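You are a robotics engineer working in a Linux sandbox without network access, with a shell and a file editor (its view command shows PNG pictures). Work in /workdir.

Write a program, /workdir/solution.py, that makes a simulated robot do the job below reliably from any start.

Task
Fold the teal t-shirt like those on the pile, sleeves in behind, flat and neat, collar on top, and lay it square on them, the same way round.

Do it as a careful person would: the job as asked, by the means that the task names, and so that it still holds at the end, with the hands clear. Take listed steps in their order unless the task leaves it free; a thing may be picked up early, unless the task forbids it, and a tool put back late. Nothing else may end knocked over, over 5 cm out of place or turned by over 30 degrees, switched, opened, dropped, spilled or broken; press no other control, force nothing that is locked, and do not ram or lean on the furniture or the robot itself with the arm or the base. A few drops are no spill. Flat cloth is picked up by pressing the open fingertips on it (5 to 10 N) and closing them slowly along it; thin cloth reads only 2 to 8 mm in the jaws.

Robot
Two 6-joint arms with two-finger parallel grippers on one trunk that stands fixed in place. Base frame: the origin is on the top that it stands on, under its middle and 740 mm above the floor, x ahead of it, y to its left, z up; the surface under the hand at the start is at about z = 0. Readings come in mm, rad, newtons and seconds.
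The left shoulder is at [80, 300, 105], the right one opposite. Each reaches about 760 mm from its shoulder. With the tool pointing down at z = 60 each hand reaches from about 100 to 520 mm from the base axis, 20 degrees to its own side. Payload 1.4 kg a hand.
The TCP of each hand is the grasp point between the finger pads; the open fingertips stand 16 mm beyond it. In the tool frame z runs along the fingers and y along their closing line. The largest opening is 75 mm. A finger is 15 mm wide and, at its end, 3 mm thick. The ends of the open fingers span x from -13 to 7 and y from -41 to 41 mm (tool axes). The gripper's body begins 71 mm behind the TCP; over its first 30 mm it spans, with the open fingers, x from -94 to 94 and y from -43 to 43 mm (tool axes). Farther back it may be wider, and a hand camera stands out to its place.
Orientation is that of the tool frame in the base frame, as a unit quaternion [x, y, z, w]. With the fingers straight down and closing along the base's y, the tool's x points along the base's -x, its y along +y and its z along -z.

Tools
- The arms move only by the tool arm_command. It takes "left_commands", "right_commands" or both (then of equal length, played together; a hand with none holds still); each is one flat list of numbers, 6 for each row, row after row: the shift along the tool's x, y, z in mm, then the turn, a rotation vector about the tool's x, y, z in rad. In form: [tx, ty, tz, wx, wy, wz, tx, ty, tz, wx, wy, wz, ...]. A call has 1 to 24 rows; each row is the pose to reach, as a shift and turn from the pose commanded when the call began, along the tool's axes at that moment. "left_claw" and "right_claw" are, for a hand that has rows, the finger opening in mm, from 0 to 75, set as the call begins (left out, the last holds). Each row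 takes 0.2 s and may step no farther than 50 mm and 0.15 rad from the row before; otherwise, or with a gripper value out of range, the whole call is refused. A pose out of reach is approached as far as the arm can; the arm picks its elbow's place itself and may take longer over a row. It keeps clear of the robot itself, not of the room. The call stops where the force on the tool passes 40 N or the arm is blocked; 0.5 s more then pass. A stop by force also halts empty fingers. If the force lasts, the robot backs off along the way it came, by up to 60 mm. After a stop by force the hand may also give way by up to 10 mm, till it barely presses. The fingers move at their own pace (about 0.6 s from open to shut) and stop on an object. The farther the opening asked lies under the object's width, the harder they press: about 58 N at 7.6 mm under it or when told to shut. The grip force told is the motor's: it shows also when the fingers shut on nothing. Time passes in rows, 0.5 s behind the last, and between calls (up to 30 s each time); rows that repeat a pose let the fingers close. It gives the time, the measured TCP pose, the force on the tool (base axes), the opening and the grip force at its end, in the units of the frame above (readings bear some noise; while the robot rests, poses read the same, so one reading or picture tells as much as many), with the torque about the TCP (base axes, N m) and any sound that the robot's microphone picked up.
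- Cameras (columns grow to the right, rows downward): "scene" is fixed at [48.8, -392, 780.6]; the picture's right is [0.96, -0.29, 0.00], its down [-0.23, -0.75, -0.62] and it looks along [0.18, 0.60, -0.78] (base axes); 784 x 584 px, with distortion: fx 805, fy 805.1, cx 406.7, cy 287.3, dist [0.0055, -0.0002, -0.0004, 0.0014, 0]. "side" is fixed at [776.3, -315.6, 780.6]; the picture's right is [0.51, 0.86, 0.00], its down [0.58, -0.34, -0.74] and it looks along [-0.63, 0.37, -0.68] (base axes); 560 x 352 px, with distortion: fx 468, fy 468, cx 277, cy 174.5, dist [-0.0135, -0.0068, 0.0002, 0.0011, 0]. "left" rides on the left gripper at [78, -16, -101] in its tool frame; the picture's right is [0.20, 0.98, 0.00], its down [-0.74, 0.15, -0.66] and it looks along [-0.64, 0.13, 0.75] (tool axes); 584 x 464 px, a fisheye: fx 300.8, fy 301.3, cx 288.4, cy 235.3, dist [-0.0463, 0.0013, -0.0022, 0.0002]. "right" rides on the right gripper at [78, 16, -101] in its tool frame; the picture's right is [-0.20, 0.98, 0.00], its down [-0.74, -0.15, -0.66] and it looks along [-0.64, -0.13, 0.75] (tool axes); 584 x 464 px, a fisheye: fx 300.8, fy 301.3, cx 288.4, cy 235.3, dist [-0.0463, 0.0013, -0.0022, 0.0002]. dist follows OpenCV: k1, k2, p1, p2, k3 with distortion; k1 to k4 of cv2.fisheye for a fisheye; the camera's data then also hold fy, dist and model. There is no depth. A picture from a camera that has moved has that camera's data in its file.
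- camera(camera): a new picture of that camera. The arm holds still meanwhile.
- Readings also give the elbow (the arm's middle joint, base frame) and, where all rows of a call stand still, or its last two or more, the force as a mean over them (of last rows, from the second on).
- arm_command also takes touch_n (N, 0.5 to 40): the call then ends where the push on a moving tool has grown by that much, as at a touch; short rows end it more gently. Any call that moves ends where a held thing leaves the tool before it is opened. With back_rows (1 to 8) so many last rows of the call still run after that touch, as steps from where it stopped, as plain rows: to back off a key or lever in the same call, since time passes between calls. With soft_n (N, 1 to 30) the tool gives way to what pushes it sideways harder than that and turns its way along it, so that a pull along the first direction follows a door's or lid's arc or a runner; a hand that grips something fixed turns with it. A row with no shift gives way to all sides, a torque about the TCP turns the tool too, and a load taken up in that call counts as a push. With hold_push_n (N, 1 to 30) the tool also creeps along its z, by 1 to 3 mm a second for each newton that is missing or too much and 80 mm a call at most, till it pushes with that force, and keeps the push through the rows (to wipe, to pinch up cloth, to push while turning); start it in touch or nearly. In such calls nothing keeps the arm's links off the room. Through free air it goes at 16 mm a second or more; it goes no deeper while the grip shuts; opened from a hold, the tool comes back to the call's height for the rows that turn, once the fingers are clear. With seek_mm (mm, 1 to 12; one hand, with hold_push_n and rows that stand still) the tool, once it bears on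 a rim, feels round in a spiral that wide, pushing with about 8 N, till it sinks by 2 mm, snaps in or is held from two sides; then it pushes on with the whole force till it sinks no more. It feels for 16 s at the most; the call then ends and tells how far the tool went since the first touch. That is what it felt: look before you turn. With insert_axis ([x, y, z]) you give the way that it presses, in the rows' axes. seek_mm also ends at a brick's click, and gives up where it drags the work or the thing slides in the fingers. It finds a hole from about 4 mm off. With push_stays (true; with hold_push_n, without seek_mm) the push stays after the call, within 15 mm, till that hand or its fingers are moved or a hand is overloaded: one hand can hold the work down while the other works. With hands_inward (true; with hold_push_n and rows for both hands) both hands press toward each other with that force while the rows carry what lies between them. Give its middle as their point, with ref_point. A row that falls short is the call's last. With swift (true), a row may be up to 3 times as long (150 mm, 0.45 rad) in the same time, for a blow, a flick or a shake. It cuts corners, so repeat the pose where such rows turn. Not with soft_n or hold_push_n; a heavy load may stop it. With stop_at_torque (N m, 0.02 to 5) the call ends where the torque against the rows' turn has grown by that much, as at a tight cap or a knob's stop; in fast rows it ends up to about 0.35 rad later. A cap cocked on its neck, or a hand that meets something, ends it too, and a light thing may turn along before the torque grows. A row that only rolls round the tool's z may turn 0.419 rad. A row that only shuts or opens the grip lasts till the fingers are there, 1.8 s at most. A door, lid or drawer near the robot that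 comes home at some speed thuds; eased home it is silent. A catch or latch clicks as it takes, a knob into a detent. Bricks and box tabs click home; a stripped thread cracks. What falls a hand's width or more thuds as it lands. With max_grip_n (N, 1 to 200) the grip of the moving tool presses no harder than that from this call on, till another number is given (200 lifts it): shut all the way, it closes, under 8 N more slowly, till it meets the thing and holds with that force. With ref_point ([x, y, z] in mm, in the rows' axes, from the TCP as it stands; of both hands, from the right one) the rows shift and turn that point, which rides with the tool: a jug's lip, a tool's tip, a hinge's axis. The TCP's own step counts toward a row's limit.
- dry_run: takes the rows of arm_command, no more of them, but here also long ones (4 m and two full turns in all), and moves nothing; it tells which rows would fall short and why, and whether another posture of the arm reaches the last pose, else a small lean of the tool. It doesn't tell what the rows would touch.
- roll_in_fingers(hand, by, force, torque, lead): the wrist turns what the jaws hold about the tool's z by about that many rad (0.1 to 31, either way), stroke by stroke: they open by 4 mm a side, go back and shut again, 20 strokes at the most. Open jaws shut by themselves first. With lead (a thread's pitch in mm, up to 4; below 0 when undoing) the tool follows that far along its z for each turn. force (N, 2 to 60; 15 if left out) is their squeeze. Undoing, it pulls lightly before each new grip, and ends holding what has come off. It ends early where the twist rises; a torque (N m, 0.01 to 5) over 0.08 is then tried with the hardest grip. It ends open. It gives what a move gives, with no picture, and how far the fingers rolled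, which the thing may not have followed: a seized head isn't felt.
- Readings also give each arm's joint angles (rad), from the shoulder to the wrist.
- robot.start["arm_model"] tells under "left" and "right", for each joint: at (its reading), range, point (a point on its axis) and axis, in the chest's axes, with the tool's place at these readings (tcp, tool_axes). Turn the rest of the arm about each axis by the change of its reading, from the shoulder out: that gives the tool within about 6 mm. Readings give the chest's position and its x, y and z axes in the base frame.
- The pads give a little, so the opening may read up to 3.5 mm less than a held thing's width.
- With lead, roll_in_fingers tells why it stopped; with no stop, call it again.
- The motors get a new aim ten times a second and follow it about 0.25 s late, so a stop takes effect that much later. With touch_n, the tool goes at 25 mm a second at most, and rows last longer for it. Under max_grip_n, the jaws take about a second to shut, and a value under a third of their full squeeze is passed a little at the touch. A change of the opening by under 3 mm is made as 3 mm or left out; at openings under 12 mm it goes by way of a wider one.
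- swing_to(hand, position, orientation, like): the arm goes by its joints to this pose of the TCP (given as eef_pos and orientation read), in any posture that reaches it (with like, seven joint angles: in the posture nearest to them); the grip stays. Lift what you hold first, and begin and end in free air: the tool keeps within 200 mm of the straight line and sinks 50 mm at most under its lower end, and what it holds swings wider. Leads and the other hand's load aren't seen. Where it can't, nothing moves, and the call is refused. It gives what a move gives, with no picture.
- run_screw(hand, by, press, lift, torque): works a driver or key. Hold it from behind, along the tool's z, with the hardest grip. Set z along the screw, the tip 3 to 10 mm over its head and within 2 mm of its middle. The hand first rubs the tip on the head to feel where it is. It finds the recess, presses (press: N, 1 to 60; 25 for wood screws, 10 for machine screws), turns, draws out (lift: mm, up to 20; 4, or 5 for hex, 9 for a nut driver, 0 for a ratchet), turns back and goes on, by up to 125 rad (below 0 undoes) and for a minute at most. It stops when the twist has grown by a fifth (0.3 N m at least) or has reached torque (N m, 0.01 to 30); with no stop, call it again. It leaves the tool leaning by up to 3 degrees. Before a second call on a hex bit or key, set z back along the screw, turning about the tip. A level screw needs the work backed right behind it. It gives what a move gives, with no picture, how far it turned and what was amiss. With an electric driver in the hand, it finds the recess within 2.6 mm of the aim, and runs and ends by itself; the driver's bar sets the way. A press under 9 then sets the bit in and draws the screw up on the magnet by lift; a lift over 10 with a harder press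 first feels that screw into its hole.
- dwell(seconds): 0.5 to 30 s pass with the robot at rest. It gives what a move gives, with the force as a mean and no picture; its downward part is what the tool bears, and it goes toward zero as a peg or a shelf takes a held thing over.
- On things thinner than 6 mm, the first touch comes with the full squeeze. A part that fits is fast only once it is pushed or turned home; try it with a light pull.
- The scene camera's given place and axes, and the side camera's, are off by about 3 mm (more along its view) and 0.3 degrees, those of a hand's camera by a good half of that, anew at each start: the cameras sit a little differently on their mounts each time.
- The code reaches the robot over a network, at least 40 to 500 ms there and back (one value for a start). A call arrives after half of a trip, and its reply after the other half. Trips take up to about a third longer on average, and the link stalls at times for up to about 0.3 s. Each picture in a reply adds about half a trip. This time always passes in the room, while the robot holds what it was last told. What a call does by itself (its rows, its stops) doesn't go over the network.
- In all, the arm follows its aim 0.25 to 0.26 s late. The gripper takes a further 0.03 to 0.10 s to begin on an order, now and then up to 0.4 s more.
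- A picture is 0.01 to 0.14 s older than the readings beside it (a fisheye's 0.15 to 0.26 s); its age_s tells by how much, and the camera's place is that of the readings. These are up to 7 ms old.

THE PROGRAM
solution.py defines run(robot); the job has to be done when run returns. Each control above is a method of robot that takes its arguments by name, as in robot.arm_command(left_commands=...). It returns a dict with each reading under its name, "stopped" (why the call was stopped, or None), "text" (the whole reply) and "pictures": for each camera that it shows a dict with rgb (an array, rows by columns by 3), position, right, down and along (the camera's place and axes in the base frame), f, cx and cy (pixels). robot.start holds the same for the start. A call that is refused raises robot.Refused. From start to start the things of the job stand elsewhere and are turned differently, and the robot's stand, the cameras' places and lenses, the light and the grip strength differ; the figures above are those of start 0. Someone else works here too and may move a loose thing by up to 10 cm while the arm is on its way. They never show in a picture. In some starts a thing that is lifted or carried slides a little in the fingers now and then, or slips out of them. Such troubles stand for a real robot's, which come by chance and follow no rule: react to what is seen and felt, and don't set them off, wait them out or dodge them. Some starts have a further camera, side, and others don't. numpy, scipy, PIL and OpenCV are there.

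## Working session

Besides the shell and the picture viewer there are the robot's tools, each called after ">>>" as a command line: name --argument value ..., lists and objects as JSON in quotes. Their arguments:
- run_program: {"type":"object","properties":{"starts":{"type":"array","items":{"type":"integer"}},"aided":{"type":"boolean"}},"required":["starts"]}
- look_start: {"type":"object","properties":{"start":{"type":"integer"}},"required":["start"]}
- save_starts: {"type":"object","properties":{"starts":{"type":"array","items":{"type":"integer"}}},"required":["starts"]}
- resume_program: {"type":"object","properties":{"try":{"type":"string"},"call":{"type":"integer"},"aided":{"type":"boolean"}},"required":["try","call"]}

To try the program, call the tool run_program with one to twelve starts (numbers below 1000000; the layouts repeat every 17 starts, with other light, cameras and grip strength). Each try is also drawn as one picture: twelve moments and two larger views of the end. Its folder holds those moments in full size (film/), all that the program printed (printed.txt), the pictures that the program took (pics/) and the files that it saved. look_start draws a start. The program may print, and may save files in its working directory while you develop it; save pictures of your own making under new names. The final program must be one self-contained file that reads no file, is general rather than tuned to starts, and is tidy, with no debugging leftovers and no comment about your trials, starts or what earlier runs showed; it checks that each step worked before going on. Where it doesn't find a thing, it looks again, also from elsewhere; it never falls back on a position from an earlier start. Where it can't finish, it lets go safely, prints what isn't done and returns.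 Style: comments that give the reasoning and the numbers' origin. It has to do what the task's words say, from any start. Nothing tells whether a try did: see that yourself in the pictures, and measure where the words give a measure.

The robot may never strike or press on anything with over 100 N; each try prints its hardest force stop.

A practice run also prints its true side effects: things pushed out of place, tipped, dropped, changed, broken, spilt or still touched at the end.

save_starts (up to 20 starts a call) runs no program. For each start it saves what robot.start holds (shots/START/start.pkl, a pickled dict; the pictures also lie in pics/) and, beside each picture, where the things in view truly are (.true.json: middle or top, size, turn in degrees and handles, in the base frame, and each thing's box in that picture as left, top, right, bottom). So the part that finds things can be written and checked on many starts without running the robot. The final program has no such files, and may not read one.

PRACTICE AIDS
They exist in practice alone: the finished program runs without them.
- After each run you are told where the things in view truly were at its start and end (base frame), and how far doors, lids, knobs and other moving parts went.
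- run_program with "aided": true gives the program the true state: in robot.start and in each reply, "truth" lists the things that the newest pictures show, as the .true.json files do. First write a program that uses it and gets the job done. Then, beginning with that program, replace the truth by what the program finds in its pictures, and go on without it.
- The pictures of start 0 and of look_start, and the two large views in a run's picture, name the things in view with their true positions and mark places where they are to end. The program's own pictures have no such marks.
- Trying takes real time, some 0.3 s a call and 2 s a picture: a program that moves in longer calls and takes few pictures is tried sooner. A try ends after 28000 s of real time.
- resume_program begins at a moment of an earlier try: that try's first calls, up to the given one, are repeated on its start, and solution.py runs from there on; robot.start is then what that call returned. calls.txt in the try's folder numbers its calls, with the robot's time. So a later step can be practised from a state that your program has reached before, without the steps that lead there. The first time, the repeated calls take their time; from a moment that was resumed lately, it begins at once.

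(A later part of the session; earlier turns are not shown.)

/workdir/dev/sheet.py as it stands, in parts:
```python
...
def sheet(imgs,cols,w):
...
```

```bash
cd /workdir/dev; cat > ms.py <<'E'
# contact sheet of one file from every start of a run: ms.py RUN cols width file [file...]
import sys,cv2,glob,os,numpy as np
sys.path.insert(0,'/workdir/dev')
from sheet import sheet
run=sys.argv[1]; cols=int(sys.argv[2]); w=int(sys.argv[3])
ds=sorted(glob.glob(f'/workdir/runs/{run}_start*'),key=lambda d:int(d.split('start')[-1].split('_')[0]))
only=os.environ.get('S'); 
if only: ds=[d for d in ds if d.split('start')[-1] in only.split(',')]
items=[]
for d in ds:
    for p in sys.argv[4:]:
        idx=-1
        if '@' in p: p,idx=p.split('@'); idx=int(idx)
        fs=sorted(glob.glob(f'{d}/{p}'))
        try: im=cv2.imread(fs[idx]); nm=os.path.basename(fs[idx])[:-4]
        except IndexError: im=None
        if im is None: continue
        c=os.environ.get('C')
        if c: x0,y0,x1,y1=map(int,c.split(',')); im=im[y0:y1,x0:x1]
        items.append((d.split('start')[-1]+' '+nm,im))
cv2.imwrite('/workdir/dev/v.png',sheet(items,cols,w))
E
cat sheet.py; C=120,40,520,560 python3 ms.py 007 6 260 fold0.png; cp v.png v1.png;  C=120,40,520,560 python3 ms.py 007 6 260 fold1.png; cat ../runs/007_start7/log.txt | cut -c1-170 | head -50
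```

```text
import cv2,numpy as np,pickle,sys
def sheet(imgs,cols,w):
    out=[]
    for lab,im in imgs:
        im=cv2.resize(im,(w,int(im.shape[0]*w/im.shape[1])),interpolation=cv2.INTER_AREA).copy()
        cv2.putText(im,str(lab),(4,16),0,0.55,(255,255,255),2)
        out.append(im)
    h=max(i.shape[0] for i in out)
    out=[np.pad(i,((0,h-i.shape[0]),(0,0),(0,0))) for i in out]
    while len(out)%cols: out.append(np.zeros_like(out[0]))
    return np.vstack([np.hstack(out[i:i+cols]) for i in range(0,len(out),cols)])
if __name__=='__main__':
    for cam in ['scene','right','side']:
        ims=[]
        for s in range(17):
            d=pickle.load(open(f'shots/{s}/start.pkl','rb'))
            if cam in d['pictures']:
                p=d['pictures'][cam]
                ims.append((s,p['rgb'][:,:,::-1]))
                if cam!='right': print(s,cam,p['position'],p['along'],p['f'],p['rgb'].shape)
        cv2.imwrite(f'dev/sheet_{cam}.png',sheet(ims,5,390))
{'mode': 'plain', 'n': 7, 'open': 40}
fine (228, -108, 57.7 deg) truth (226, -108, 57.0 deg)
  hover l t 13.6 tip [511.2 166.6  16.2] lag [-1.8 -0.   1.4] [-0.1  0.4  0. ] F [-2.8  0.3 -0.4] gap 40.0 0.2
  hover r t 13.6 tip [ 332.7 -116.3   18.5] lag [-2.   0.2  2.5] [ 0.3 -0.1 -0.1] F [-0.8  0.2  0.8] gap 40.0 0.1
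  touch l t 14.7 tip [512.7 166.6   1.8] lag [-0.4  0.   2.1] [-0.2  0.2  0. ] F [ 2.3 -0.1  2.1] gap 40.0 0.1
  touch r t 14.7 tip [ 333.3 -115.8    3.9] lag [-1.4  0.7  2.9] [ 0.4 -0.2 -0.1] F [-1.1 -0.4  2.3] gap 40.0 0.1
  press l t 16.0 tip [512.  168.3  -0.9] lag [ 7.7 -6.3 22.3] [-2.3 -2.5  0. ] F [-10.8   0.9   4.3] gap 40.0 0.1
  press r t 16.0 tip [ 332.3 -115.3    2.7] lag [ 5.3  2.6 11.1] [ 0.6 -1.8  0. ] F [-0.8 -1.7  5.9] gap 40.0 0.1
  shut l t 22.3 tip [511.4 167.6  -0.7] lag [ 7.  -7.  22.5] [-2.3 -2.5 -0. ] F [0.4 0.1 5.4] gap 3.5 12.5
  shut r t 22.3 tip [ 330.7 -115.4    2.7] lag [ 3.8  2.6 11.1] [ 0.7 -1.6 -0. ] F [1.  0.  7.3] gap 3.8 14.8
  up l t 25.6 tip [356.1 264.5 167.7] lag [-1.1 -0.6 -1.3] [0.  0.9 0.1] F [ 6.8 -1.3  2.6] gap 3.5 12.5
  up r t 25.6 tip [178.2 -18.3 168. ] lag [-0.2 -0.7 -2. ] [-0.2  0.2  0.4] F [2.1 4.2 2.8] gap 3.5 14.1
   own [[-3, 147], [11, 79], [339, 35], [344, 234]] z [2.0, 106.0, 34.0, 2.0] neck [429.6  78.7] top 182.0 open 0.3
  down l t 29.2 tip [511.9 167.1   9.6] lag [-1.1  0.5  2.9] [-0.4  0.1 -0.2] F [-9.5  3.1 -0.6] gap 3.5 12.5
  down r t 29.2 tip [ 335.6 -115.    10.4] lag [0.9 1.4 2.4] [-0.  -0.4  0.2] F [-2.8 -1.9  1.1] gap 3.8 14.4
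   own [[-4, 141], [4, -58], [323, 0], [342, 232]] z [3.0, 2.0, 1.0, 2.0] neck [429.1 -19.7] top 20.0 open 0.8
  hover l t 57.0 tip [354.5 267.5  14.2] lag [ 0.9  0.4 -0.5] [-0.3 -0.2  0. ] F [-0.2 -0.3  1. ] gap 40.0 0.0
  hover r t 57.0 tip [174.5 -13.   18.7] lag [-0.5  2.6  2.7] [0.5 0.1 0. ] F [0.8 0.4 0.1] gap 40.0 0.1
  touch l t 58.1 tip [353.4 267.3   0.4] lag [-0.3  0.2  0.7] [-0.3 -0.2  0. ] F [-1.1  0.6  2.7] gap 40.0 0.0
  touch r t 58.1 tip [174.8 -12.6   6.7] lag [-0.1  3.   5.7] [ 0.5 -0.1  0. ] F [0.7 2.6 6. ] gap 40.0 0.1
  press l t 59.2 tip [353.2 268.9  -0.6] lag [ 8.7 -3.9 11.5] [-1.4 -2.4  0. ] F [1.8 0.  8.1] gap 40.0 0.1
  press r t 59.2 tip [174.5 -12.7   6.5] lag [ 1.2  5.8 10.9] [ 1.8 -0.4 -0.2] F [ 0.8 -1.   6.2] gap 40.0 0.0
  shut l t 65.4 tip [350.7 268.4  -0.8] lag [ 6.3 -4.3 11.3] [-1.6 -2.1  0. ] F [0.9 0.9 6.9] gap 3.5 23.1
  shut r t 65.4 tip [173.1 -12.2   6.4] lag [-0.1  6.3 10.8] [ 1.4 -0.2  0. ] F [1.3 1.  6.6] gap 2.9 56.3
  up l t 68.8 tip [509.6 169.7 164.1] lag [-0.4  1.  -4.7] [-0.   0.7 -0.1] F [ 7.7 -0.9  4.8] gap 3.5 23.9
  up r t 68.8 tip [ 329.4 -109.9  169.1] lag [-1.9  4.4 -0.9] [-0.   0.5  0. ] F [-0.1  1.6  0.2] gap 2.9 56.1
   own [[4, -68], [7, -55], [322, 1], [342, -63]] z [132.0, 2.0, 1.0, 45.0] neck [431.1 -84.7] top 181.0 open 0.2
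  down l t 72.5 tip [355.8 265.9   7.3] lag [ 2.1 -1.3  0.5] [-0.5 -0.1 -0. ] F [ 3.1 -0.3  2.3] gap 3.5 23.2
  down r t 72.5 tip [176.6 -11.7  11.6] lag [1.7 3.9 3.6] [ 0.6 -0.2  0. ] F [0.8 0.7 2.4] gap 3.2 56.2
   own [[1, 75], [7, -56], [322, 2], [344, -16]] z [2.0, 2.0, 1.0, 7.0] neck [430.3  -4.8] top 22.0 open 0.6
{'left': np.True_, 'right': np.True_}
  hover l t 100.7 tip [271.8 129.9  15.8] lag [-0.4 -0.3  1.2] [-0.2 -0.3  0.1] F [0.7 0.8 1.8] gap 40.0 0.1
  hover r t 100.7 tip [424.   35.6  13.9] lag [-0.4  1.8 -2.1] [-0.1  0.  -0.1] F [1.3 1.  1.2] gap 40.0 0.1
  touch l t 101.8 tip [271.6 129.2   3.2] lag [-0.7 -0.9  3.6] [-0.1 -0.3  0.1] F [0.3 1.2 5.8] gap 40.0 0.0
  touch r t 101.8 tip [424.5  35.8   6.3] lag [0.1 1.9 5.3] [ 0.  -0.2 -0.1] F [5.2 4.  6.4] gap 40.0 0.0
  press l t 102.9 tip [271.7 131.    2.5] lag [ 4.8 -8.1 11.1] [-2.6 -1.1  0. ] F [ 1.3 -0.4  8.1] gap 40.0 0.0
  press r t 102.9 tip [423.7  35.8   5.2] lag [ 8.3  8.3 25.6] [ 2.6 -2.7  0.1] F [-0.1 -0.2  6.3] gap 40.0 0.1
  shut l t 105.5 tip [276.  124.6   2.7] lag [  9.1 -14.4  11.7] [-3.9 -2.   0.4] F [ 0.9 -0.8  7. ] gap 3.2 56.0
  shut r t 105.5 tip [421.1  38.7   5.1] lag [ 5.7 11.2 25.6] [ 3.4 -2.   0.4] F [-1.8 -2.1  6.7] gap 3.2 56.3
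  up l t 108.8 tip [293.9 153.2 231.5] lag [ 5.3 -2.1 -2.3] [ 0.2 -0.3  0.5] F [-3.4 -1.3 -5.1] gap 3.2 56.4
  up r t 108.8 tip [435.4  61.1 235.7] lag [-4.9  2.   0.4] [0.9 1.1 0.7] F [-7.6 -5.7 -6.6] gap 3.2 56.2
   own [[228, 116], [240, -114], [265, -88], [263, 80]] z [33.0, 40.0, 83.0, 93.0] neck [305.4   3.8] top 255.0 open 0.2
  down l t 113.2 tip [172.8 -48.   19.2] lag [ 7.3 -8.9  3.1] [-1.8 -1.6  0.5] F [ 0.5 -1.8  2.9] gap 3.2 55.9
  down r t 113.2 tip [ 317.3 -129.4   17. ] lag [-0.2  5.9 -1. ] [0.8 0.3 0.1] F [1.  3.5 2. ] gap 3.2 55.7
   own [[157, 125], [165, -125], [169, -87], [153, 104]] z [1.0, 1.0, 1.0, 14.0] neck [219.2  -5.7] top 44.0 open 0.4
  hover l t 144.1 tip [286.8 319.4 133.3] lag [-1.3 -0.2 -0.6] [ 0.2  0.3 -0.1] F [ 1.4 -0.2  0.2] gap 0.0 39.7
  hover r t 144.1 tip [246.  -77.4  24.4] lag [-0.8  1.3  2.4] [ 0.3  0.1 -0.1] F [-0.7  0.5  0.3] gap 40.0 0.1
  touch l t 145.2 tip [286.8 319.4 133.3] lag [-1.3 -0.2 -0.6] [ 0.2  0.3 -0.1] F [ 0.8 -0.1  0.1] gap 0.0 40.1
  touch r t 145.2 tip [246.9 -77.4   9.9] lag [0.1 1.2 2.9] [ 0.3  0.1 -0.1] F [0.2 0.5 1.5] gap 40.0 0.0
  press l t 146.3 tip [286.8 319.4 133.3] lag [-1.3 -0.2 -0.6] [ 0.2  0.3 -0.1] F [ 1.6 -0.4  0.9] gap 0.0 39.1
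```

View /workdir/dev/v1.png

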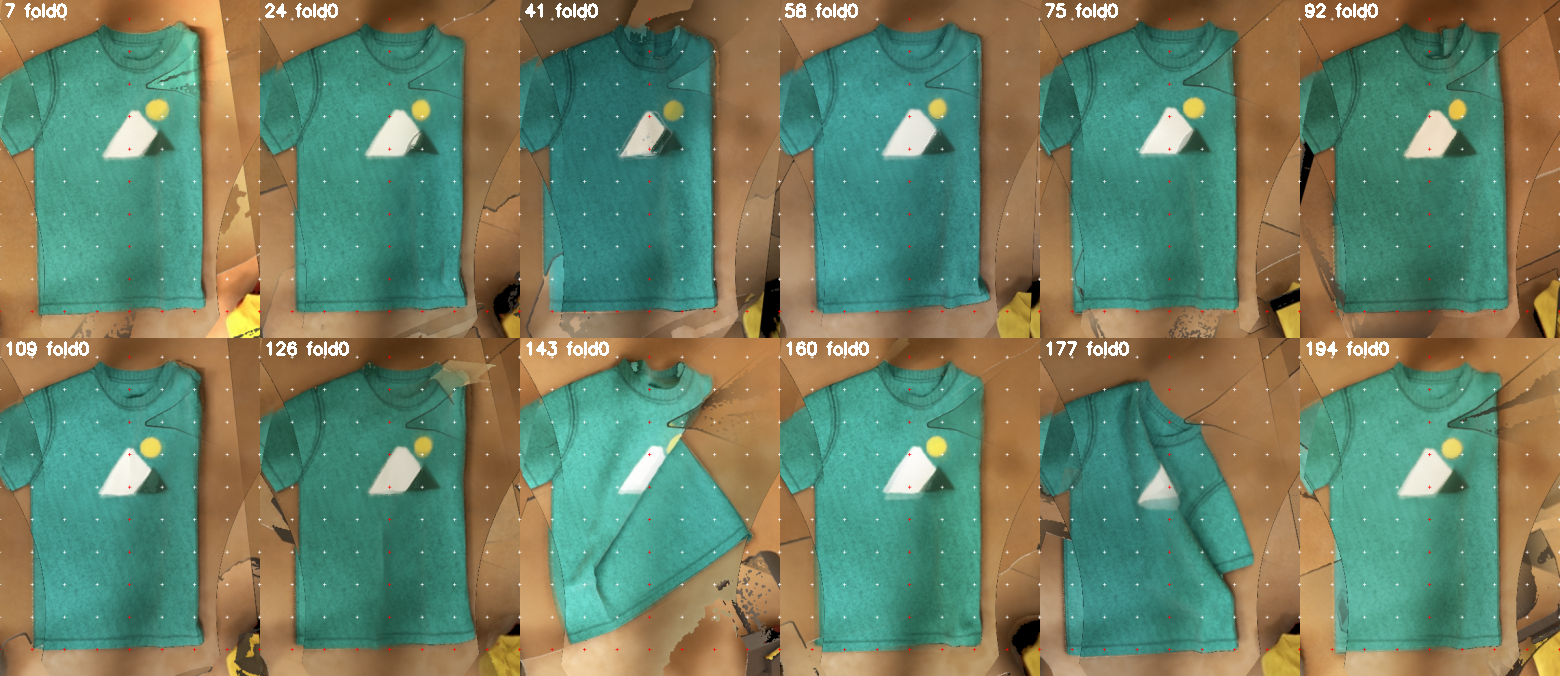

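View /workdir/dev/v.png

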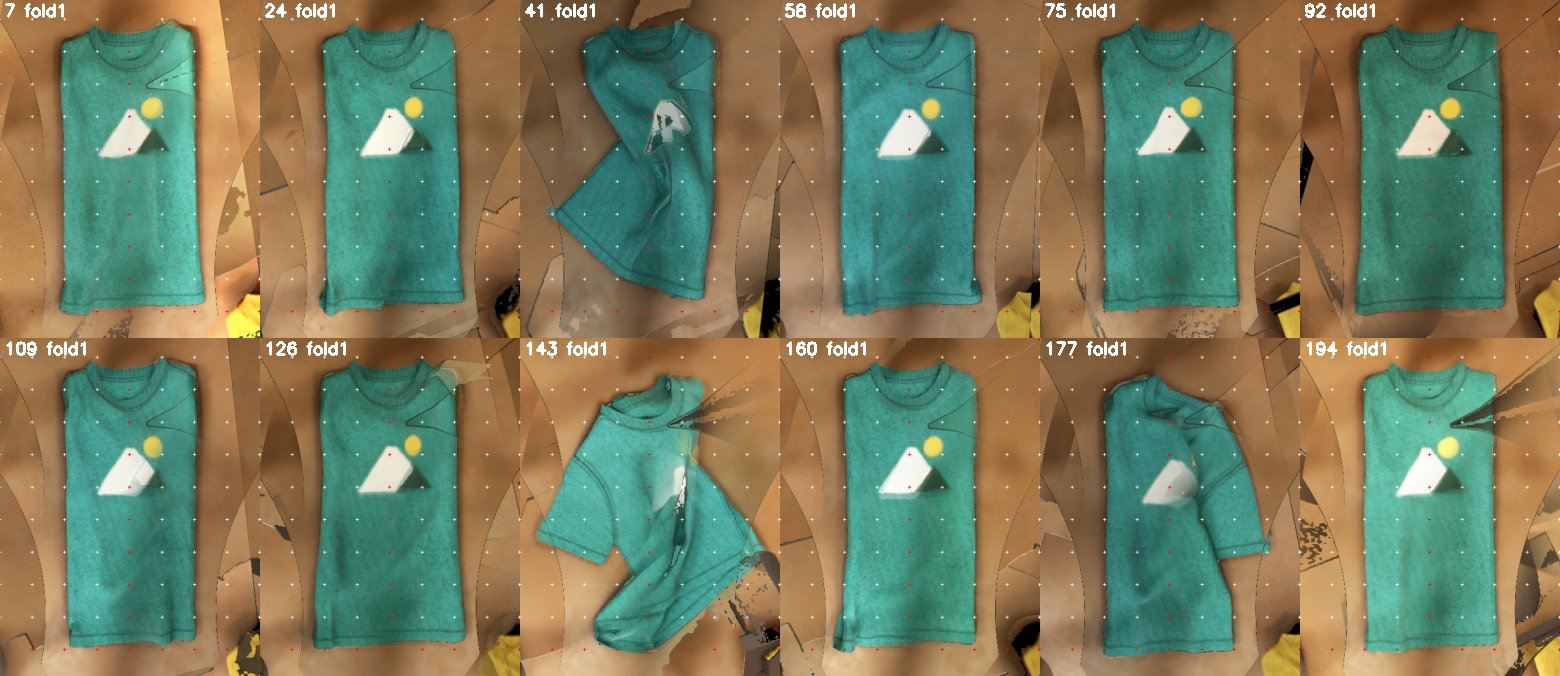

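```bash
cd /workdir/dev; for s in 7 24 41 58 75 92 109 126 143 160 177 194; do echo "$s $(head -1 ../runs/007_start$s/log.txt) $(grep -E '^  (shut|up|down|lay) ' ../runs/007_start$s/log.txt | grep -v ' 0.0 [34][09]' | awk '$1=="shut"{printf "| %s %s/%s ",$2,$(NF-1),$NF}')"; grep -E "cut short|gave" ../runs/007_start$s/log.txt | cut -c1-200 | head -3; done; C=120,200,520,600 python3 ms.py 007 6 260 fold2.png; cp v.png v1.png;  python3 ms.py 007 5 310 end.png
```

```text
7 {'mode': 'plain', 'n': 7, 'open': 40} | l 3.5/12.5 | r 3.8/14.8 | l 3.5/23.1 | r 2.9/56.3 | l 3.2/56.0 | r 3.2/56.3 | r 3.8/56.0 
24 {'mode': 'slow', 'n': 7, 'open': 40} | l 3.1/32.5 | r 3.4/36.7 | l 3.6/34.5 | r 3.2/35.6 | l 5.6/33.0 | r 3.4/35.2 | l 4.9/33.3 | r 0.0/14.5 
cut short: None ["left hand out of reach, approached as far as the arm can: row 14 (row 14: the arm would meet the robot's body; short by 24.0 mm and 0.0 rad)"]
cut short: None ["left hand out of reach, approached as far as the arm can: row 1 (row 1: the arm would meet the robot's body; short by 23.0 mm and 0.017 rad)"]
41 {'mode': 'plain', 'n': 7, 'open': 25} | l 1.4/55.9 | r 5.2/14.0 | l 3.1/55.5 | l 0.0/42.4 | r 4.5/56.2 
cut short: stopped in row 4 (right hand): the held thing left the tool; the commanded pose is now the measured one []
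58 {'mode': 'plain', 'n': 3, 'open': 40} | l 3.4/16.2 | r 4.0/19.7 | l 4.0/19.1 | r 4.0/15.6 | l 0.0/42.7 | r 3.6/12.5 
75 {'mode': 'plain', 'n': 11, 'open': 30} | l 2.9/56.2 | r 3.0/56.1 | l 2.9/56.2 | r 2.9/56.4 | l 4.2/17.3 | r 3.0/55.8 | l 0.0/43.2 | r 6.3/25.0 
92 {'mode': 'hold', 'n': 7, 'open': 40} | l 3.4/11.8 | r 4.3/14.2 | l 4.0/16.3 | r 3.1/55.7 | l 4.3/55.9 | r 2.7/9.6 | l 3.4/56.2 | r 0.0/43.0 
cut short: None ["left hand out of reach, approached as far as the arm can: row 14 (row 14: the arm would meet the robot's body; short by 26.0 mm and 0.0 rad)"]
cut short: None ["left hand out of reach, approached as far as the arm can: row 1 (row 1: the arm would meet the robot's body; short by 23.0 mm and 0.017 rad)"]
109 {'mode': 'hold', 'n': 7, 'open': 25} | l 1.9/55.4 | r 5.8/7.6 | l 4.2/7.4 | r 2.2/17.9 | l 0.0/41.3 | r 3.5/15.9 
126 {'mode': 'plain', 'n': 7, 'open': 55} | l 3.8/14.0 | r 4.2/19.3 | l 4.5/19.8 | r 5.2/11.2 | l 0.0/38.6 | r 3.8/56.5 
143 {'mode': 'plain', 'n': 7, 'open': 17} | l 1.4/56.2 | r 0.0/41.8 | l 1.9/2.4 | r 0.9/55.6 | l 1.4/46.9 | r 1.9/52.9 | l 0.0/38.9 | r 0.0/43.2 
160 {'mode': 'steps', 'n': 7, 'open': 40} | l 4.4/8.4 | r 4.5/12.7 | l 5.4/5.7 | r 3.1/56.4 | l 4.0/56.2 | r 4.7/11.0 | l 3.7/56.2 | r 0.0/42.8 
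cut short: None ["left hand out of reach, approached as far as the arm can: row 13 (row 13: the arm would meet the robot's body; short by 6.0 mm and 0.0 rad)"]
cut short: None ["left hand out of reach, approached as far as the arm can: row 1 (row 1: the arm would meet the robot's body; short by 13.0 mm and 0.017 rad)"]
177 {'mode': 'slow', 'n': 7, 'open': 25} | l 0.0/15.1 | r 3.3/35.3 | l 2.2/34.5 | r 3.3/36.2 | l 0.0/17.3 | r 5.5/33.1 
194 {'mode': 'slow', 'n': 7, 'open': 32, 'g': 7} | l 4.6/7.7 | r 4.8/8.2 | l 3.7/10.0 | r 4.6/6.9 | l 0.0/33.0 | r 4.4/5.2 
```

View /workdir/dev/v1.png

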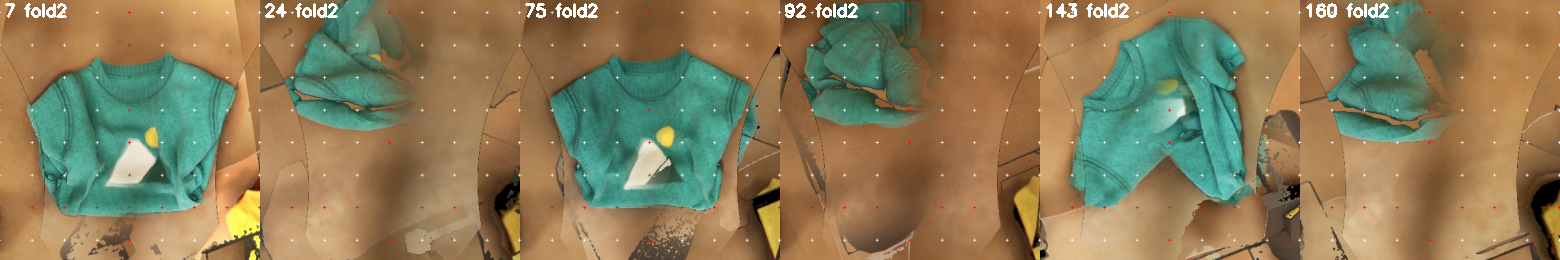

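View /workdir/dev/v.png

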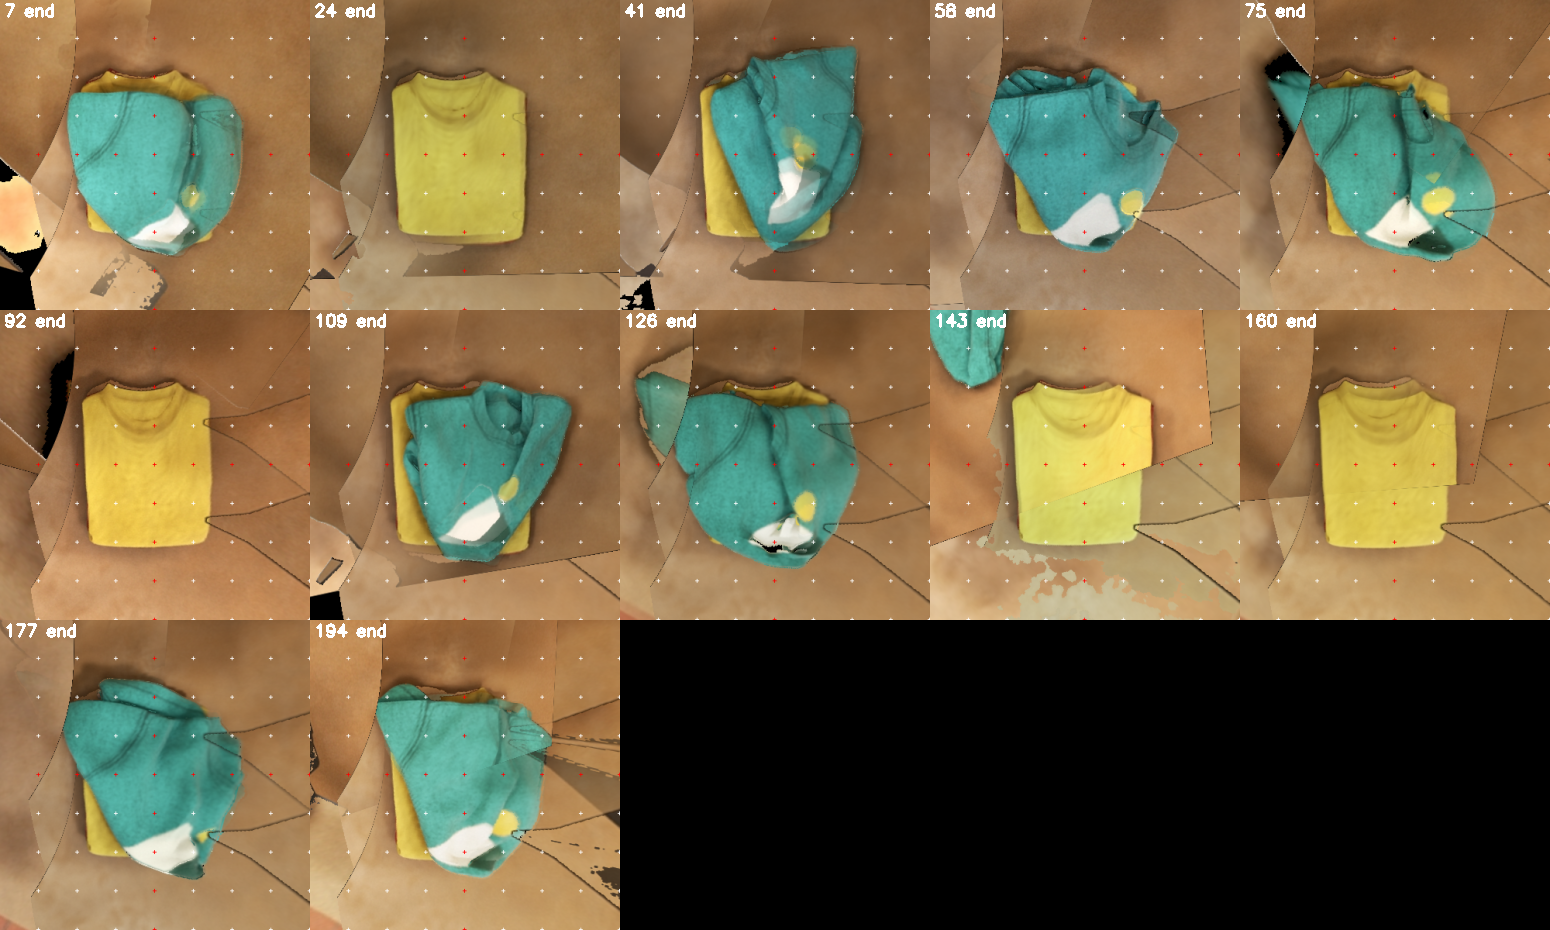

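```bash
cd /workdir/dev; ls ../runs/007_start7/pics/*.png | xargs -n1 basename | tr '\n' ' '; python3 - <<'E'
import glob,cv2,sys,os
from sheet import sheet
d='/workdir/runs/007_start75/pics/'
fs=sorted(glob.glob(d+'*scene.png'))[1:]; gs=sorted(glob.glob(d+'*side.png'))[1:]
it=[]
for i in (0,2,4,5,6,7): it.append((os.path.basename(fs[i]),cv2.imread(fs[i])))
for i in (0,2,4,5,6,7): it.append((os.path.basename(gs[i]),cv2.imread(gs[i])))
cv2.imwrite('v.png',sheet(it,3,560))
E
```

```text
000_left.png 000_right.png 000_scene.png 000_side.png 002_left.png 003_right.png 005_left.png 006_right.png 009_left.png 010_right.png 019_scene.png 020_side.png 026_scene.png 027_side.png 029_left.png 031_left.png 036_right.png 047_scene.png 048_side.png 054_scene.png 055_side.png 057_left.png 059_left.png 063_right.png 074_scene.png 075_side.png 081_scene.png 082_side.png 084_left.png 088_right.png 098_scene.png 099_side.png 101_scene.png 102_side.png 104_scene.png 105_side.png 109_right.png 111_right.png 114_scene.png 115_side.png 
```

View /workdir/dev/v.png

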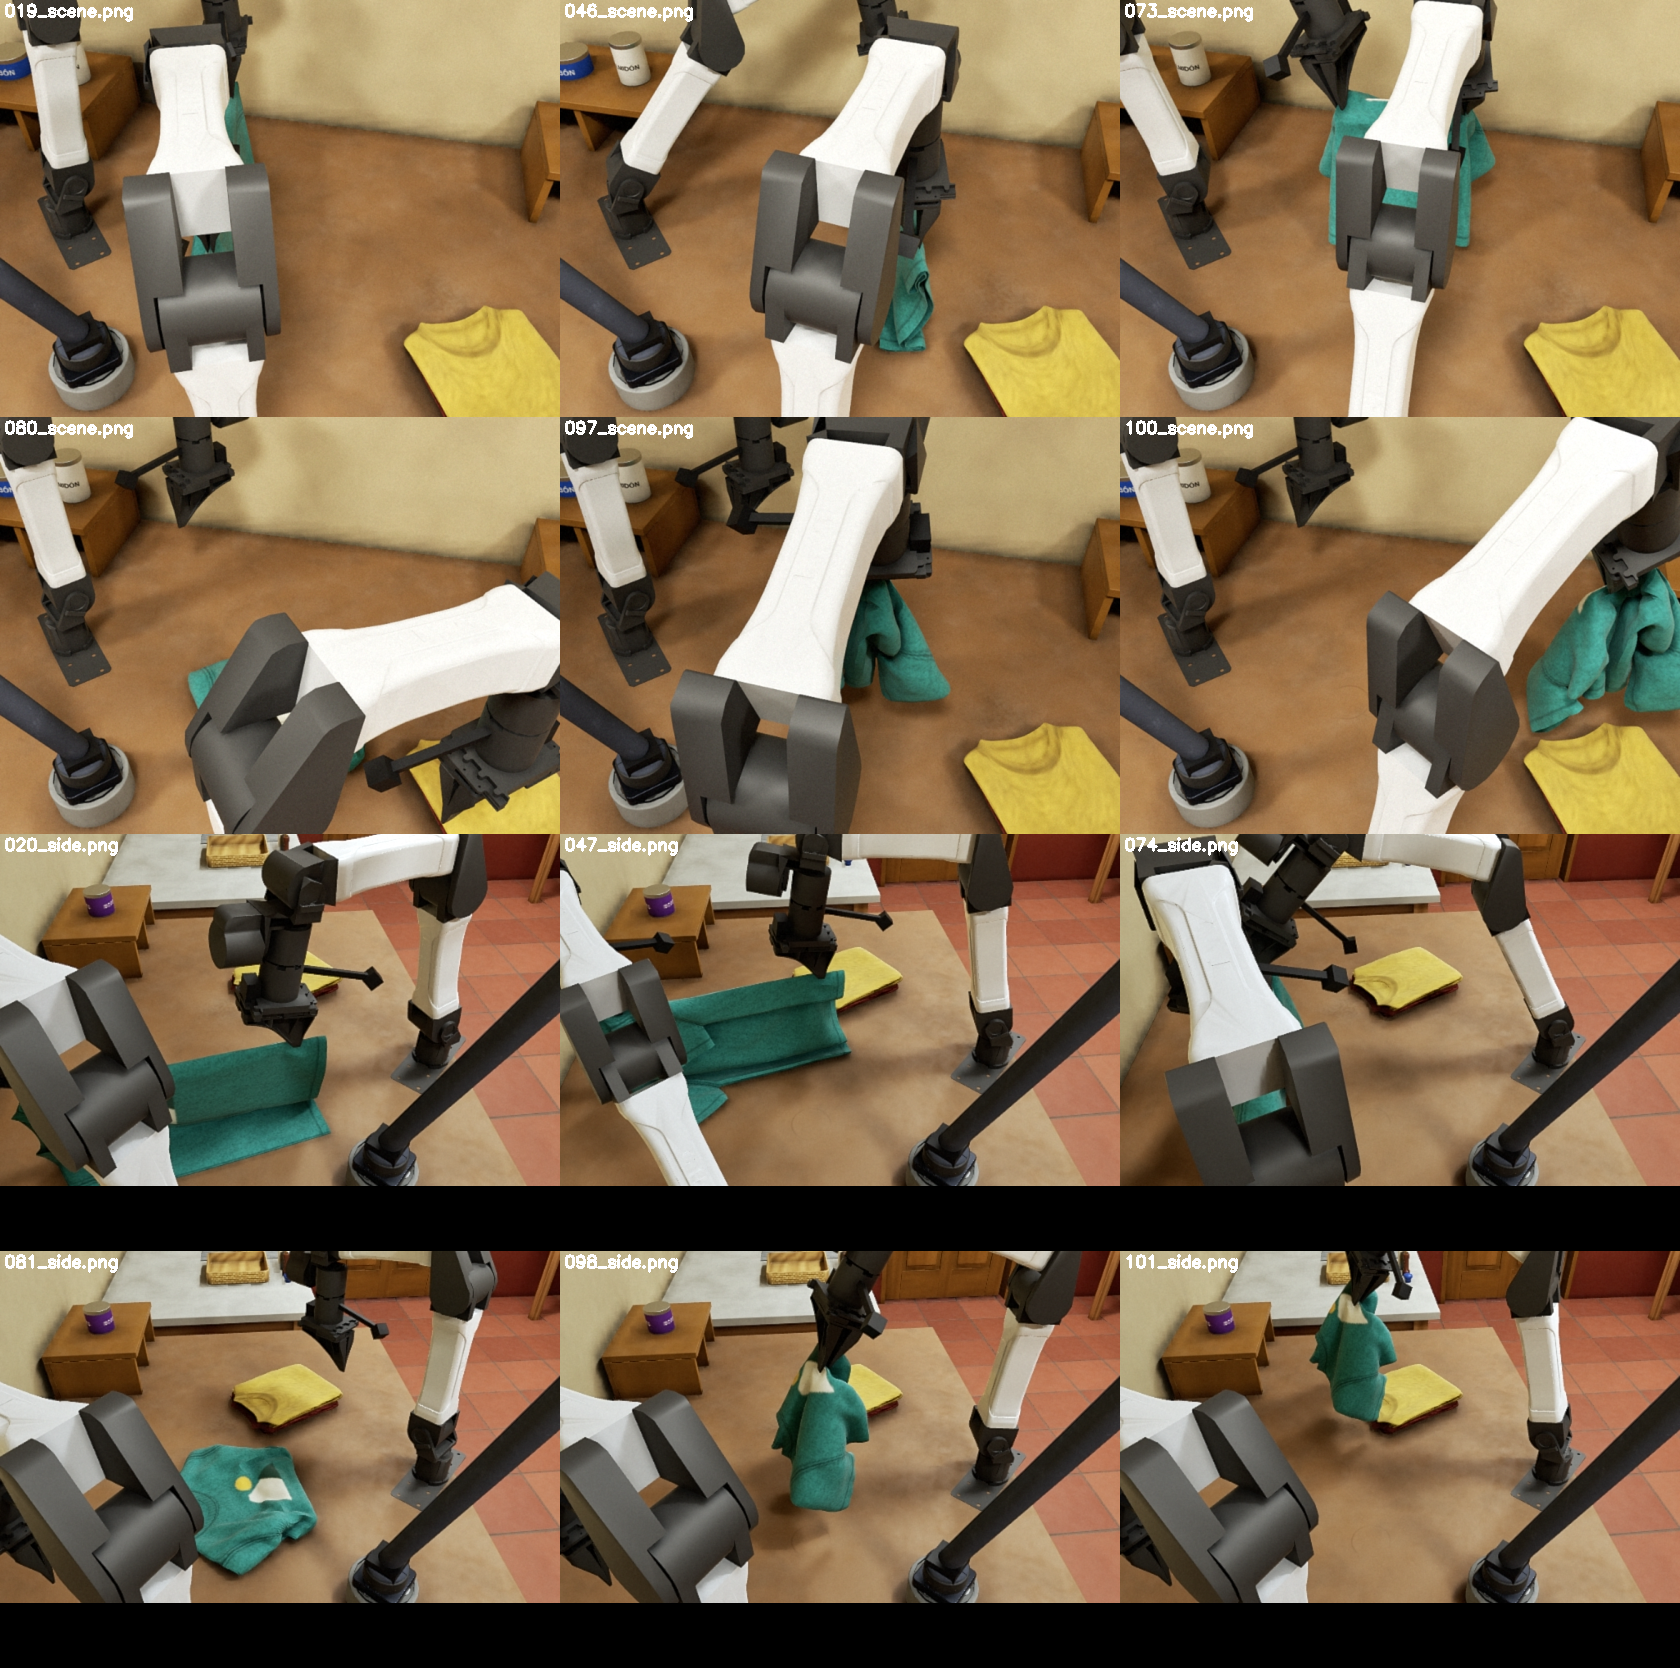

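```bash
cd /workdir/dev; for s in 24 92 160 75; do echo $s; grep -E "own" ../runs/007_start$s/log.txt | sed -n 4,6p;  grep -E "^  (shut|up|down)" ../runs/007_start$s/log.txt | sed -n 13,18p | cut -c1-150; done; python3 - <<'E'
import glob,cv2,sys,os
from sheet import sheet
it=[]
for s in (24,92,160):
    d=f'/workdir/runs/007_start{s}/pics/'
    fs=sorted(glob.glob(d+'*scene.png'))[1:]; gs=sorted(glob.glob(d+'*side.png'))[1:]
    it+=[(os.path.basename(f),cv2.imread(f)) for f in (fs[4],gs[4])]
cv2.imwrite('v.png',sheet(it[::2]+it[1::2],3,520))
E
```

```text
24
   own [[0, 143], [6, -56], [345, 29], [346, 232]] z [2.0, 2.0, 1.0, 2.0] neck [431.4 -18. ] top 20.0 open 0.8
   own [[9, -66], [12, -53], [343, 39], [347, -72]] z [141.0, 2.0, 2.0, 39.0] neck [435.1 -91.3] top 182.0 open 0.3
  down l t 71.0 tip [354.7 262.7   6.6] lag [-0.3 -1.6 -0.2] [-0.2  0.  -0.2] F [ 4.7 -0.9  0.5] gap 3.6 34.2
  shut l t 107.2 tip [293.5 113.2   7.3] lag [ 15.2 -13.5  19.6] [-3.6 -3.9  0.1] F [0.  0.3 6.1] gap 5.6 33.0
  shut r t 107.2 tip [411.1  43.6   6.4] lag [ 6.2 14.2 26.2] [ 4.1 -1.8  0.2] F [-2.9 -1.6  5.4] gap 3.4 35.2
  up l t 110.6 tip [307.4 141.  233.4] lag [ 0.5 -0.8 -0.3] [-0.4 -0.3 -0.5] F [ 1.9 -0.1  1.5] gap 5.6 33.6
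  up r t 110.6 tip [424.3  66.3 227.8] lag [-0.5 -0.8 -7.2] [-0.8  1.2 -0.4] F [5.1 3.6 3.8] gap 3.2 35.2
  down l t 115.3 tip [195.7 -39.   36.5] lag [0. 0. 0.] [0. 0. 0.] F [-0.5  0.4  1.6] gap 5.6 33.7
  down r t 115.3 tip [ 303.4 -123.5   18.7] lag [0. 0. 0.] [0. 0. 0.] F [3.4 2.6 2.3] gap 3.2 34.8
92
   own [[0, 144], [13, -57], [349, 31], [347, 234]] z [2.0, 2.0, 1.0, 2.0] neck [432.4 -18.6] top 21.0 open 0.8
   own [[8, -71], [15, -51], [349, 34], [349, -62]] z [138.0, 2.0, 2.0, 51.0] neck [434.4 -77.7] top 187.0 open 0.2
  down l t 91.4 tip [354.7 263.6   9.3] lag [-0.3  0.8  2.4] [ 0.6 -0.1 -0.1] F [ 4.4 -0.7  1. ] gap 3.9 16.0
  shut l t 133.8 tip [307.4 102.7   6.9] lag [ 16.6 -12.    4.5] [-3.3 -4.5  0.3] F [-2.2  2.5  9.3] gap 4.3 55.9
  shut r t 133.8 tip [412.   48.1   8.2] lag [3.6 8.  3.3] [ 3.1 -0.9 -0.1] F [ 0.7 -0.9  8.4] gap 2.7 9.6
  up l t 138.0 tip [307.2 139.7 233.7] lag [ 0.7 -0.6 -0.2] [-0.4  0.7 -0.2] F [-3.4  0.4 -4.5] gap 4.2 56.4
  up r t 138.0 tip [421.7  68.6 225.7] lag [-2.9  3.1 -9.2] [-1.8  0.5  0.2] F [5.4 2.9 3.3] gap 2.4 7.6
  down l t 142.2 tip [193.3 -39.6  40.4] lag [0. 0. 0.] [0. 0. 0.] F [ 0.2  1.9 -0.7] gap 4.2 55.9
  down r t 142.2 tip [ 301.2 -128.7   19.4] lag [0. 0. 0.] [0. 0. 0.] F [2.5 2.7 0.7] gap 2.2 7.8
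160
   own [[1, 141], [11, -68], [334, -3], [348, 228]] z [2.0, 2.0, 1.0, 2.0] neck [431.8 -23.8] top 28.0 open 0.8
   own [[10, -66], [10, -68], [333, 4], [352, -73]] z [142.0, 2.0, 1.0, 44.0] neck [433.8 -94.6] top 186.0 open 0.3
  down l t 77.4 tip [356.1 261.8   9.4] lag [ 5.2 -3.   2.9] [-0.5 -0.8 -0. ] F [ 4.8 -1.2  1.5] gap 3.2 56.0
  shut l t 115.9 tip [293.3 111.4   9.5] lag [ 17.3 -14.5  20.7] [-3.7 -4.4  0.4] F [-0.4  0.1  5.9] gap 4.0 56.2
  shut r t 115.9 tip [408.1  44.3   6.7] lag [ 6.7 14.5 26.9] [ 4.3 -2.   0.5] F [1.6 0.9 7.6] gap 4.7 11.0
  up l t 119.0 tip [303.  141.5 234.2] lag [-0.  -0.7  0.5] [-0.2 -0.6  0.3] F [-1.6  1.6 -4.3] gap 3.9 56.4
  up r t 119.0 tip [418.7  67.9 228.7] lag [-2.3  0.2 -6.3] [-0.5  0.8  0.4] F [-5.5 -2.3 -4.9] gap 4.2 8.1
  down l t 122.8 tip [193.6 -37.2  40.3] lag [0. 0. 0.] [0. 0. 0.] F [ 1.5 -0.9  1.1] gap 3.9 56.4
  down r t 122.8 tip [ 304.8 -113.1   33.7] lag [0. 0. 0.] [0. 0. 0.] F [2.4 2.8 1.1] gap 3.9 6.5
75
   own [[4, 149], [6, -51], [340, 42], [348, 236]] z [2.0, 2.0, 1.0, 1.0] neck [433.6 -17.5] top 22.0 open 0.8
   own [[12, -80], [7, -51], [341, 42], [350, -62]] z [114.0, 2.0, 2.0, 46.0] neck [434.  -89.3] top 181.0 open 0.3
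  down l t 58.9 tip [355.6 262.7   5.7] lag [ 2.4 -3.2 -1.1] [-0.  -0.4 -0.2] F [6.4 1.5 1.5] gap 2.9 55.8
  shut l t 93.8 tip [275.5 125.9   1. ] lag [ 10.  -17.7  17.1] [-4.8 -1.9  0.2] F [ 1.3 -1.1  9.8] gap 4.2 17.3
  shut r t 93.8 tip [422.   35.6   4.8] lag [11.5 14.7 39.4] [ 3.9 -3.5  0.2] F [-0.4 -0.8 11.3] gap 3.0 55.8
  up l t 97.3 tip [289.6 152.7 232.5] lag [ 1.4 -1.  -1.3] [ 0.1 -0.   0.3] F [ 2.3 -3.4  4.1] gap 4.0 15.7
  up r t 97.3 tip [437.8  58.5 230.8] lag [-2.4  0.3 -4.2] [-0.4  1.3  0.4] F [1.4 1.9 1.6] gap 2.9 55.5
  down l t 101.4 tip [169.7 -44.1  18.9] lag [ 4.2 -3.3  2.5] [-0.5 -0.6  0.3] F [0.4 3.5 1.3] gap 4.0 15.9
  down r t 101.4 tip [ 319.  -130.8   17.8] lag [ 1.3  5.8 -0.1] [ 0.5 -0.2  0.2] F [0.9 1.9 2.6] gap 3.0 56.3
```

View /workdir/dev/v.png

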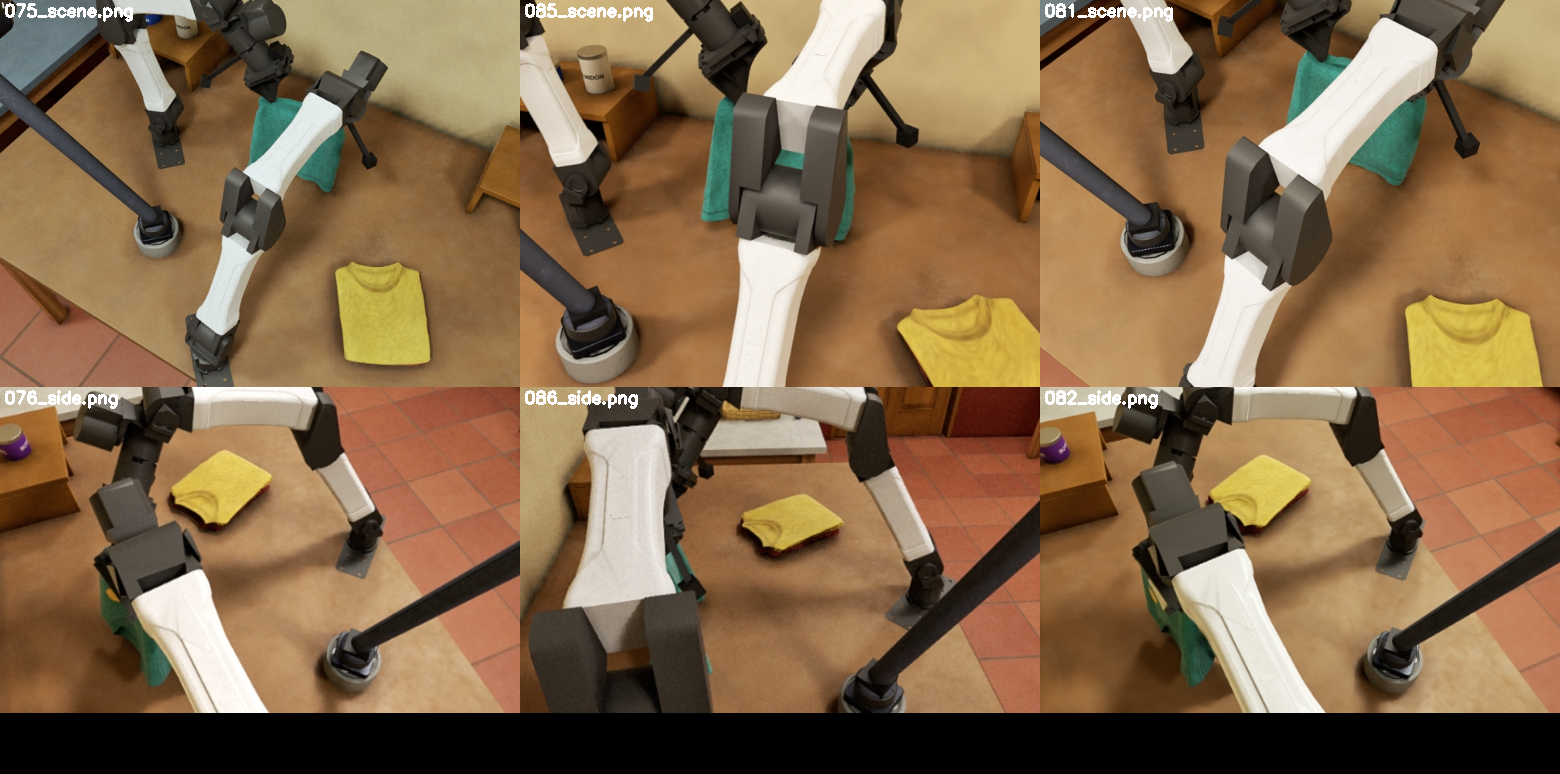

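```bash
cd /workdir/dev; for s in 24 92 160 75 7; do echo $s; grep -E "  own \[" ../runs/007_start$s/log.txt | sed -n 4,7p; done; grep -E "^  (hover|touch|press|shut)" ../runs/007_start24/log.txt | sed -n 17,24p | cut -c1-150
```

```text
24
   own [[10, 105], [12, -53], [341, 42], [348, -27]] z [2.0, 2.0, 1.0, 5.0] neck [4.34e+02 3.00e-01] top 26.0 open 0.6
   own [[225, 122], [257, -57], [247, -26], [257, 4]] z [32.0, 17.0, 75.0, 96.0] neck [298.9   8.3] top 244.0 open 0.1
   own [[474, 250], [359, 36], [359, 110], [378, 154]] z [2.0, 5.0, 5.0, 6.0] neck [431.4  84.9] top 158.0 open 0.2
   own [[423, 374], [536, 231], [468, 265], [487, 306]] z [2.0, 5.0, 5.0, 11.0] neck [554.1 302.4] top 161.0 open 0.2
92
   own [[3, 88], [15, -51], [348, 34], [347, -9]] z [2.0, 2.0, 1.0, 5.0] neck [433.1   0.9] top 24.0 open 0.6
   own [[229, 139], [216, -101], [259, -50], [252, 22]] z [44.0, 5.0, 15.0, 97.0] neck [279.7  33.8] top 254.0 open 0.2
   own [[458, 247], [320, 28], [362, 47], [366, 159]] z [2.0, 1.0, 1.0, 15.0] neck [429.2  93. ] top 157.0 open 0.2
   own [[432, 368], [489, 203], [512, 243], [479, 317]] z [2.0, 1.0, 1.0, 23.0] neck [521.  312.7] top 161.0 open 0.2
160
   own [[9, 106], [11, -61], [332, 9], [349, -32]] z [5.0, 2.0, 1.0, 7.0] neck [432.7 -10.2] top 28.0 open 0.6
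   own [[217, 120], [273, -70], [254, -10], [263, 10]] z [35.0, 17.0, 80.0, 94.0] neck [292.2   6.6] top 249.0 open 0.1
   own [[453, 209], [342, 21], [360, 111], [390, 133]] z [2.0, 5.0, 5.0, 6.0] neck [438.5  82. ] top 159.0 open 0.2
   own [[468, 402], [530, 203], [460, 266], [475, 298]] z [2.0, 4.0, 5.0, 14.0] neck [531.6 293.9] top 159.0 open 0.2
75
   own [[6, 59], [6, -51], [340, 43], [346, -15]] z [2.0, 2.0, 1.0, 5.0] neck [432.8  -8.6] top 23.0 open 0.6
   own [[214, 105], [220, -75], [268, -71], [262, 72]] z [26.0, 20.0, 64.0, 85.0] neck [294.6   2.5] top 252.0 open 0.2
   own [[169, 120], [167, -82], [168, -72], [164, 84]] z [5.0, 5.0, 5.0, 3.0] neck [225.9  -2.9] top 46.0 open 0.4
   own [[253, 244], [204, 197], [170, 170], [228, 285]] z [74.0, 115.0, 89.0, 46.0] neck [272.4 153. ] top 301.0 open 0.2
7
   own [[1, 75], [7, -56], [322, 2], [344, -16]] z [2.0, 2.0, 1.0, 7.0] neck [430.3  -4.8] top 22.0 open 0.6
   own [[228, 116], [240, -114], [265, -88], [263, 80]] z [33.0, 40.0, 83.0, 93.0] neck [305.4   3.8] top 255.0 open 0.2
   own [[157, 125], [165, -125], [169, -87], [153, 104]] z [1.0, 1.0, 1.0, 14.0] neck [219.2  -5.7] top 44.0 open 0.4
   own [[248, 273], [184, 191], [156, 153], [248, 253]] z [94.0, 68.0, 54.0, 103.0] neck [213.  193.2] top 290.0 open 0.2
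  hover l t 101.5 tip [291.8 116.   22.5] lag [ 0.7 -0.3  3.9] [-0.3 -0.4  0.2] F [-0.4 -0.9 -0.1] gap 40.0 0.1
  hover r t 101.5 tip [410.3  43.1  23.7] lag [1.6 1.4 3.7] [ 0.3 -0.6 -0.3] F [0.8 0.9 0.8] gap 40.0 0.0
  touch l t 102.6 tip [293.1 114.8   9.1] lag [ 1.9 -1.4  5.6] [-0.6 -0.7  0.1] F [-0.4  0.1  2. ] gap 40.0 0.1
  touch r t 102.6 tip [410.1  43.2   9.5] lag [1.3 1.5 4.5] [ 0.1 -0.4 -0.1] F [-0.1 -1.1  2.1] gap 40.0 0.3
  press l t 103.8 tip [292.  114.8   7. ] lag [ 13.7 -11.9  19.2] [-3.3 -3.6  0.2] F [-3.6  0.5  8. ] gap 40.0 0.1
  press r t 103.8 tip [409.7  42.8   6.3] lag [ 4.7 13.4 26.1] [ 4.1 -1.7  0.3] F [-3.  -1.9  5.4] gap 40.1 0.3
  shut l t 107.2 tip [293.5 113.2   7.3] lag [ 15.2 -13.5  19.6] [-3.6 -3.9  0.1] F [0.  0.3 6.1] gap 5.6 33.0
  shut r t 107.2 tip [411.1  43.6   6.4] lag [ 6.2 14.2 26.2] [ 4.1 -1.8  0.2] F [-2.9 -1.6  5.4] gap 3.4 35.2
```

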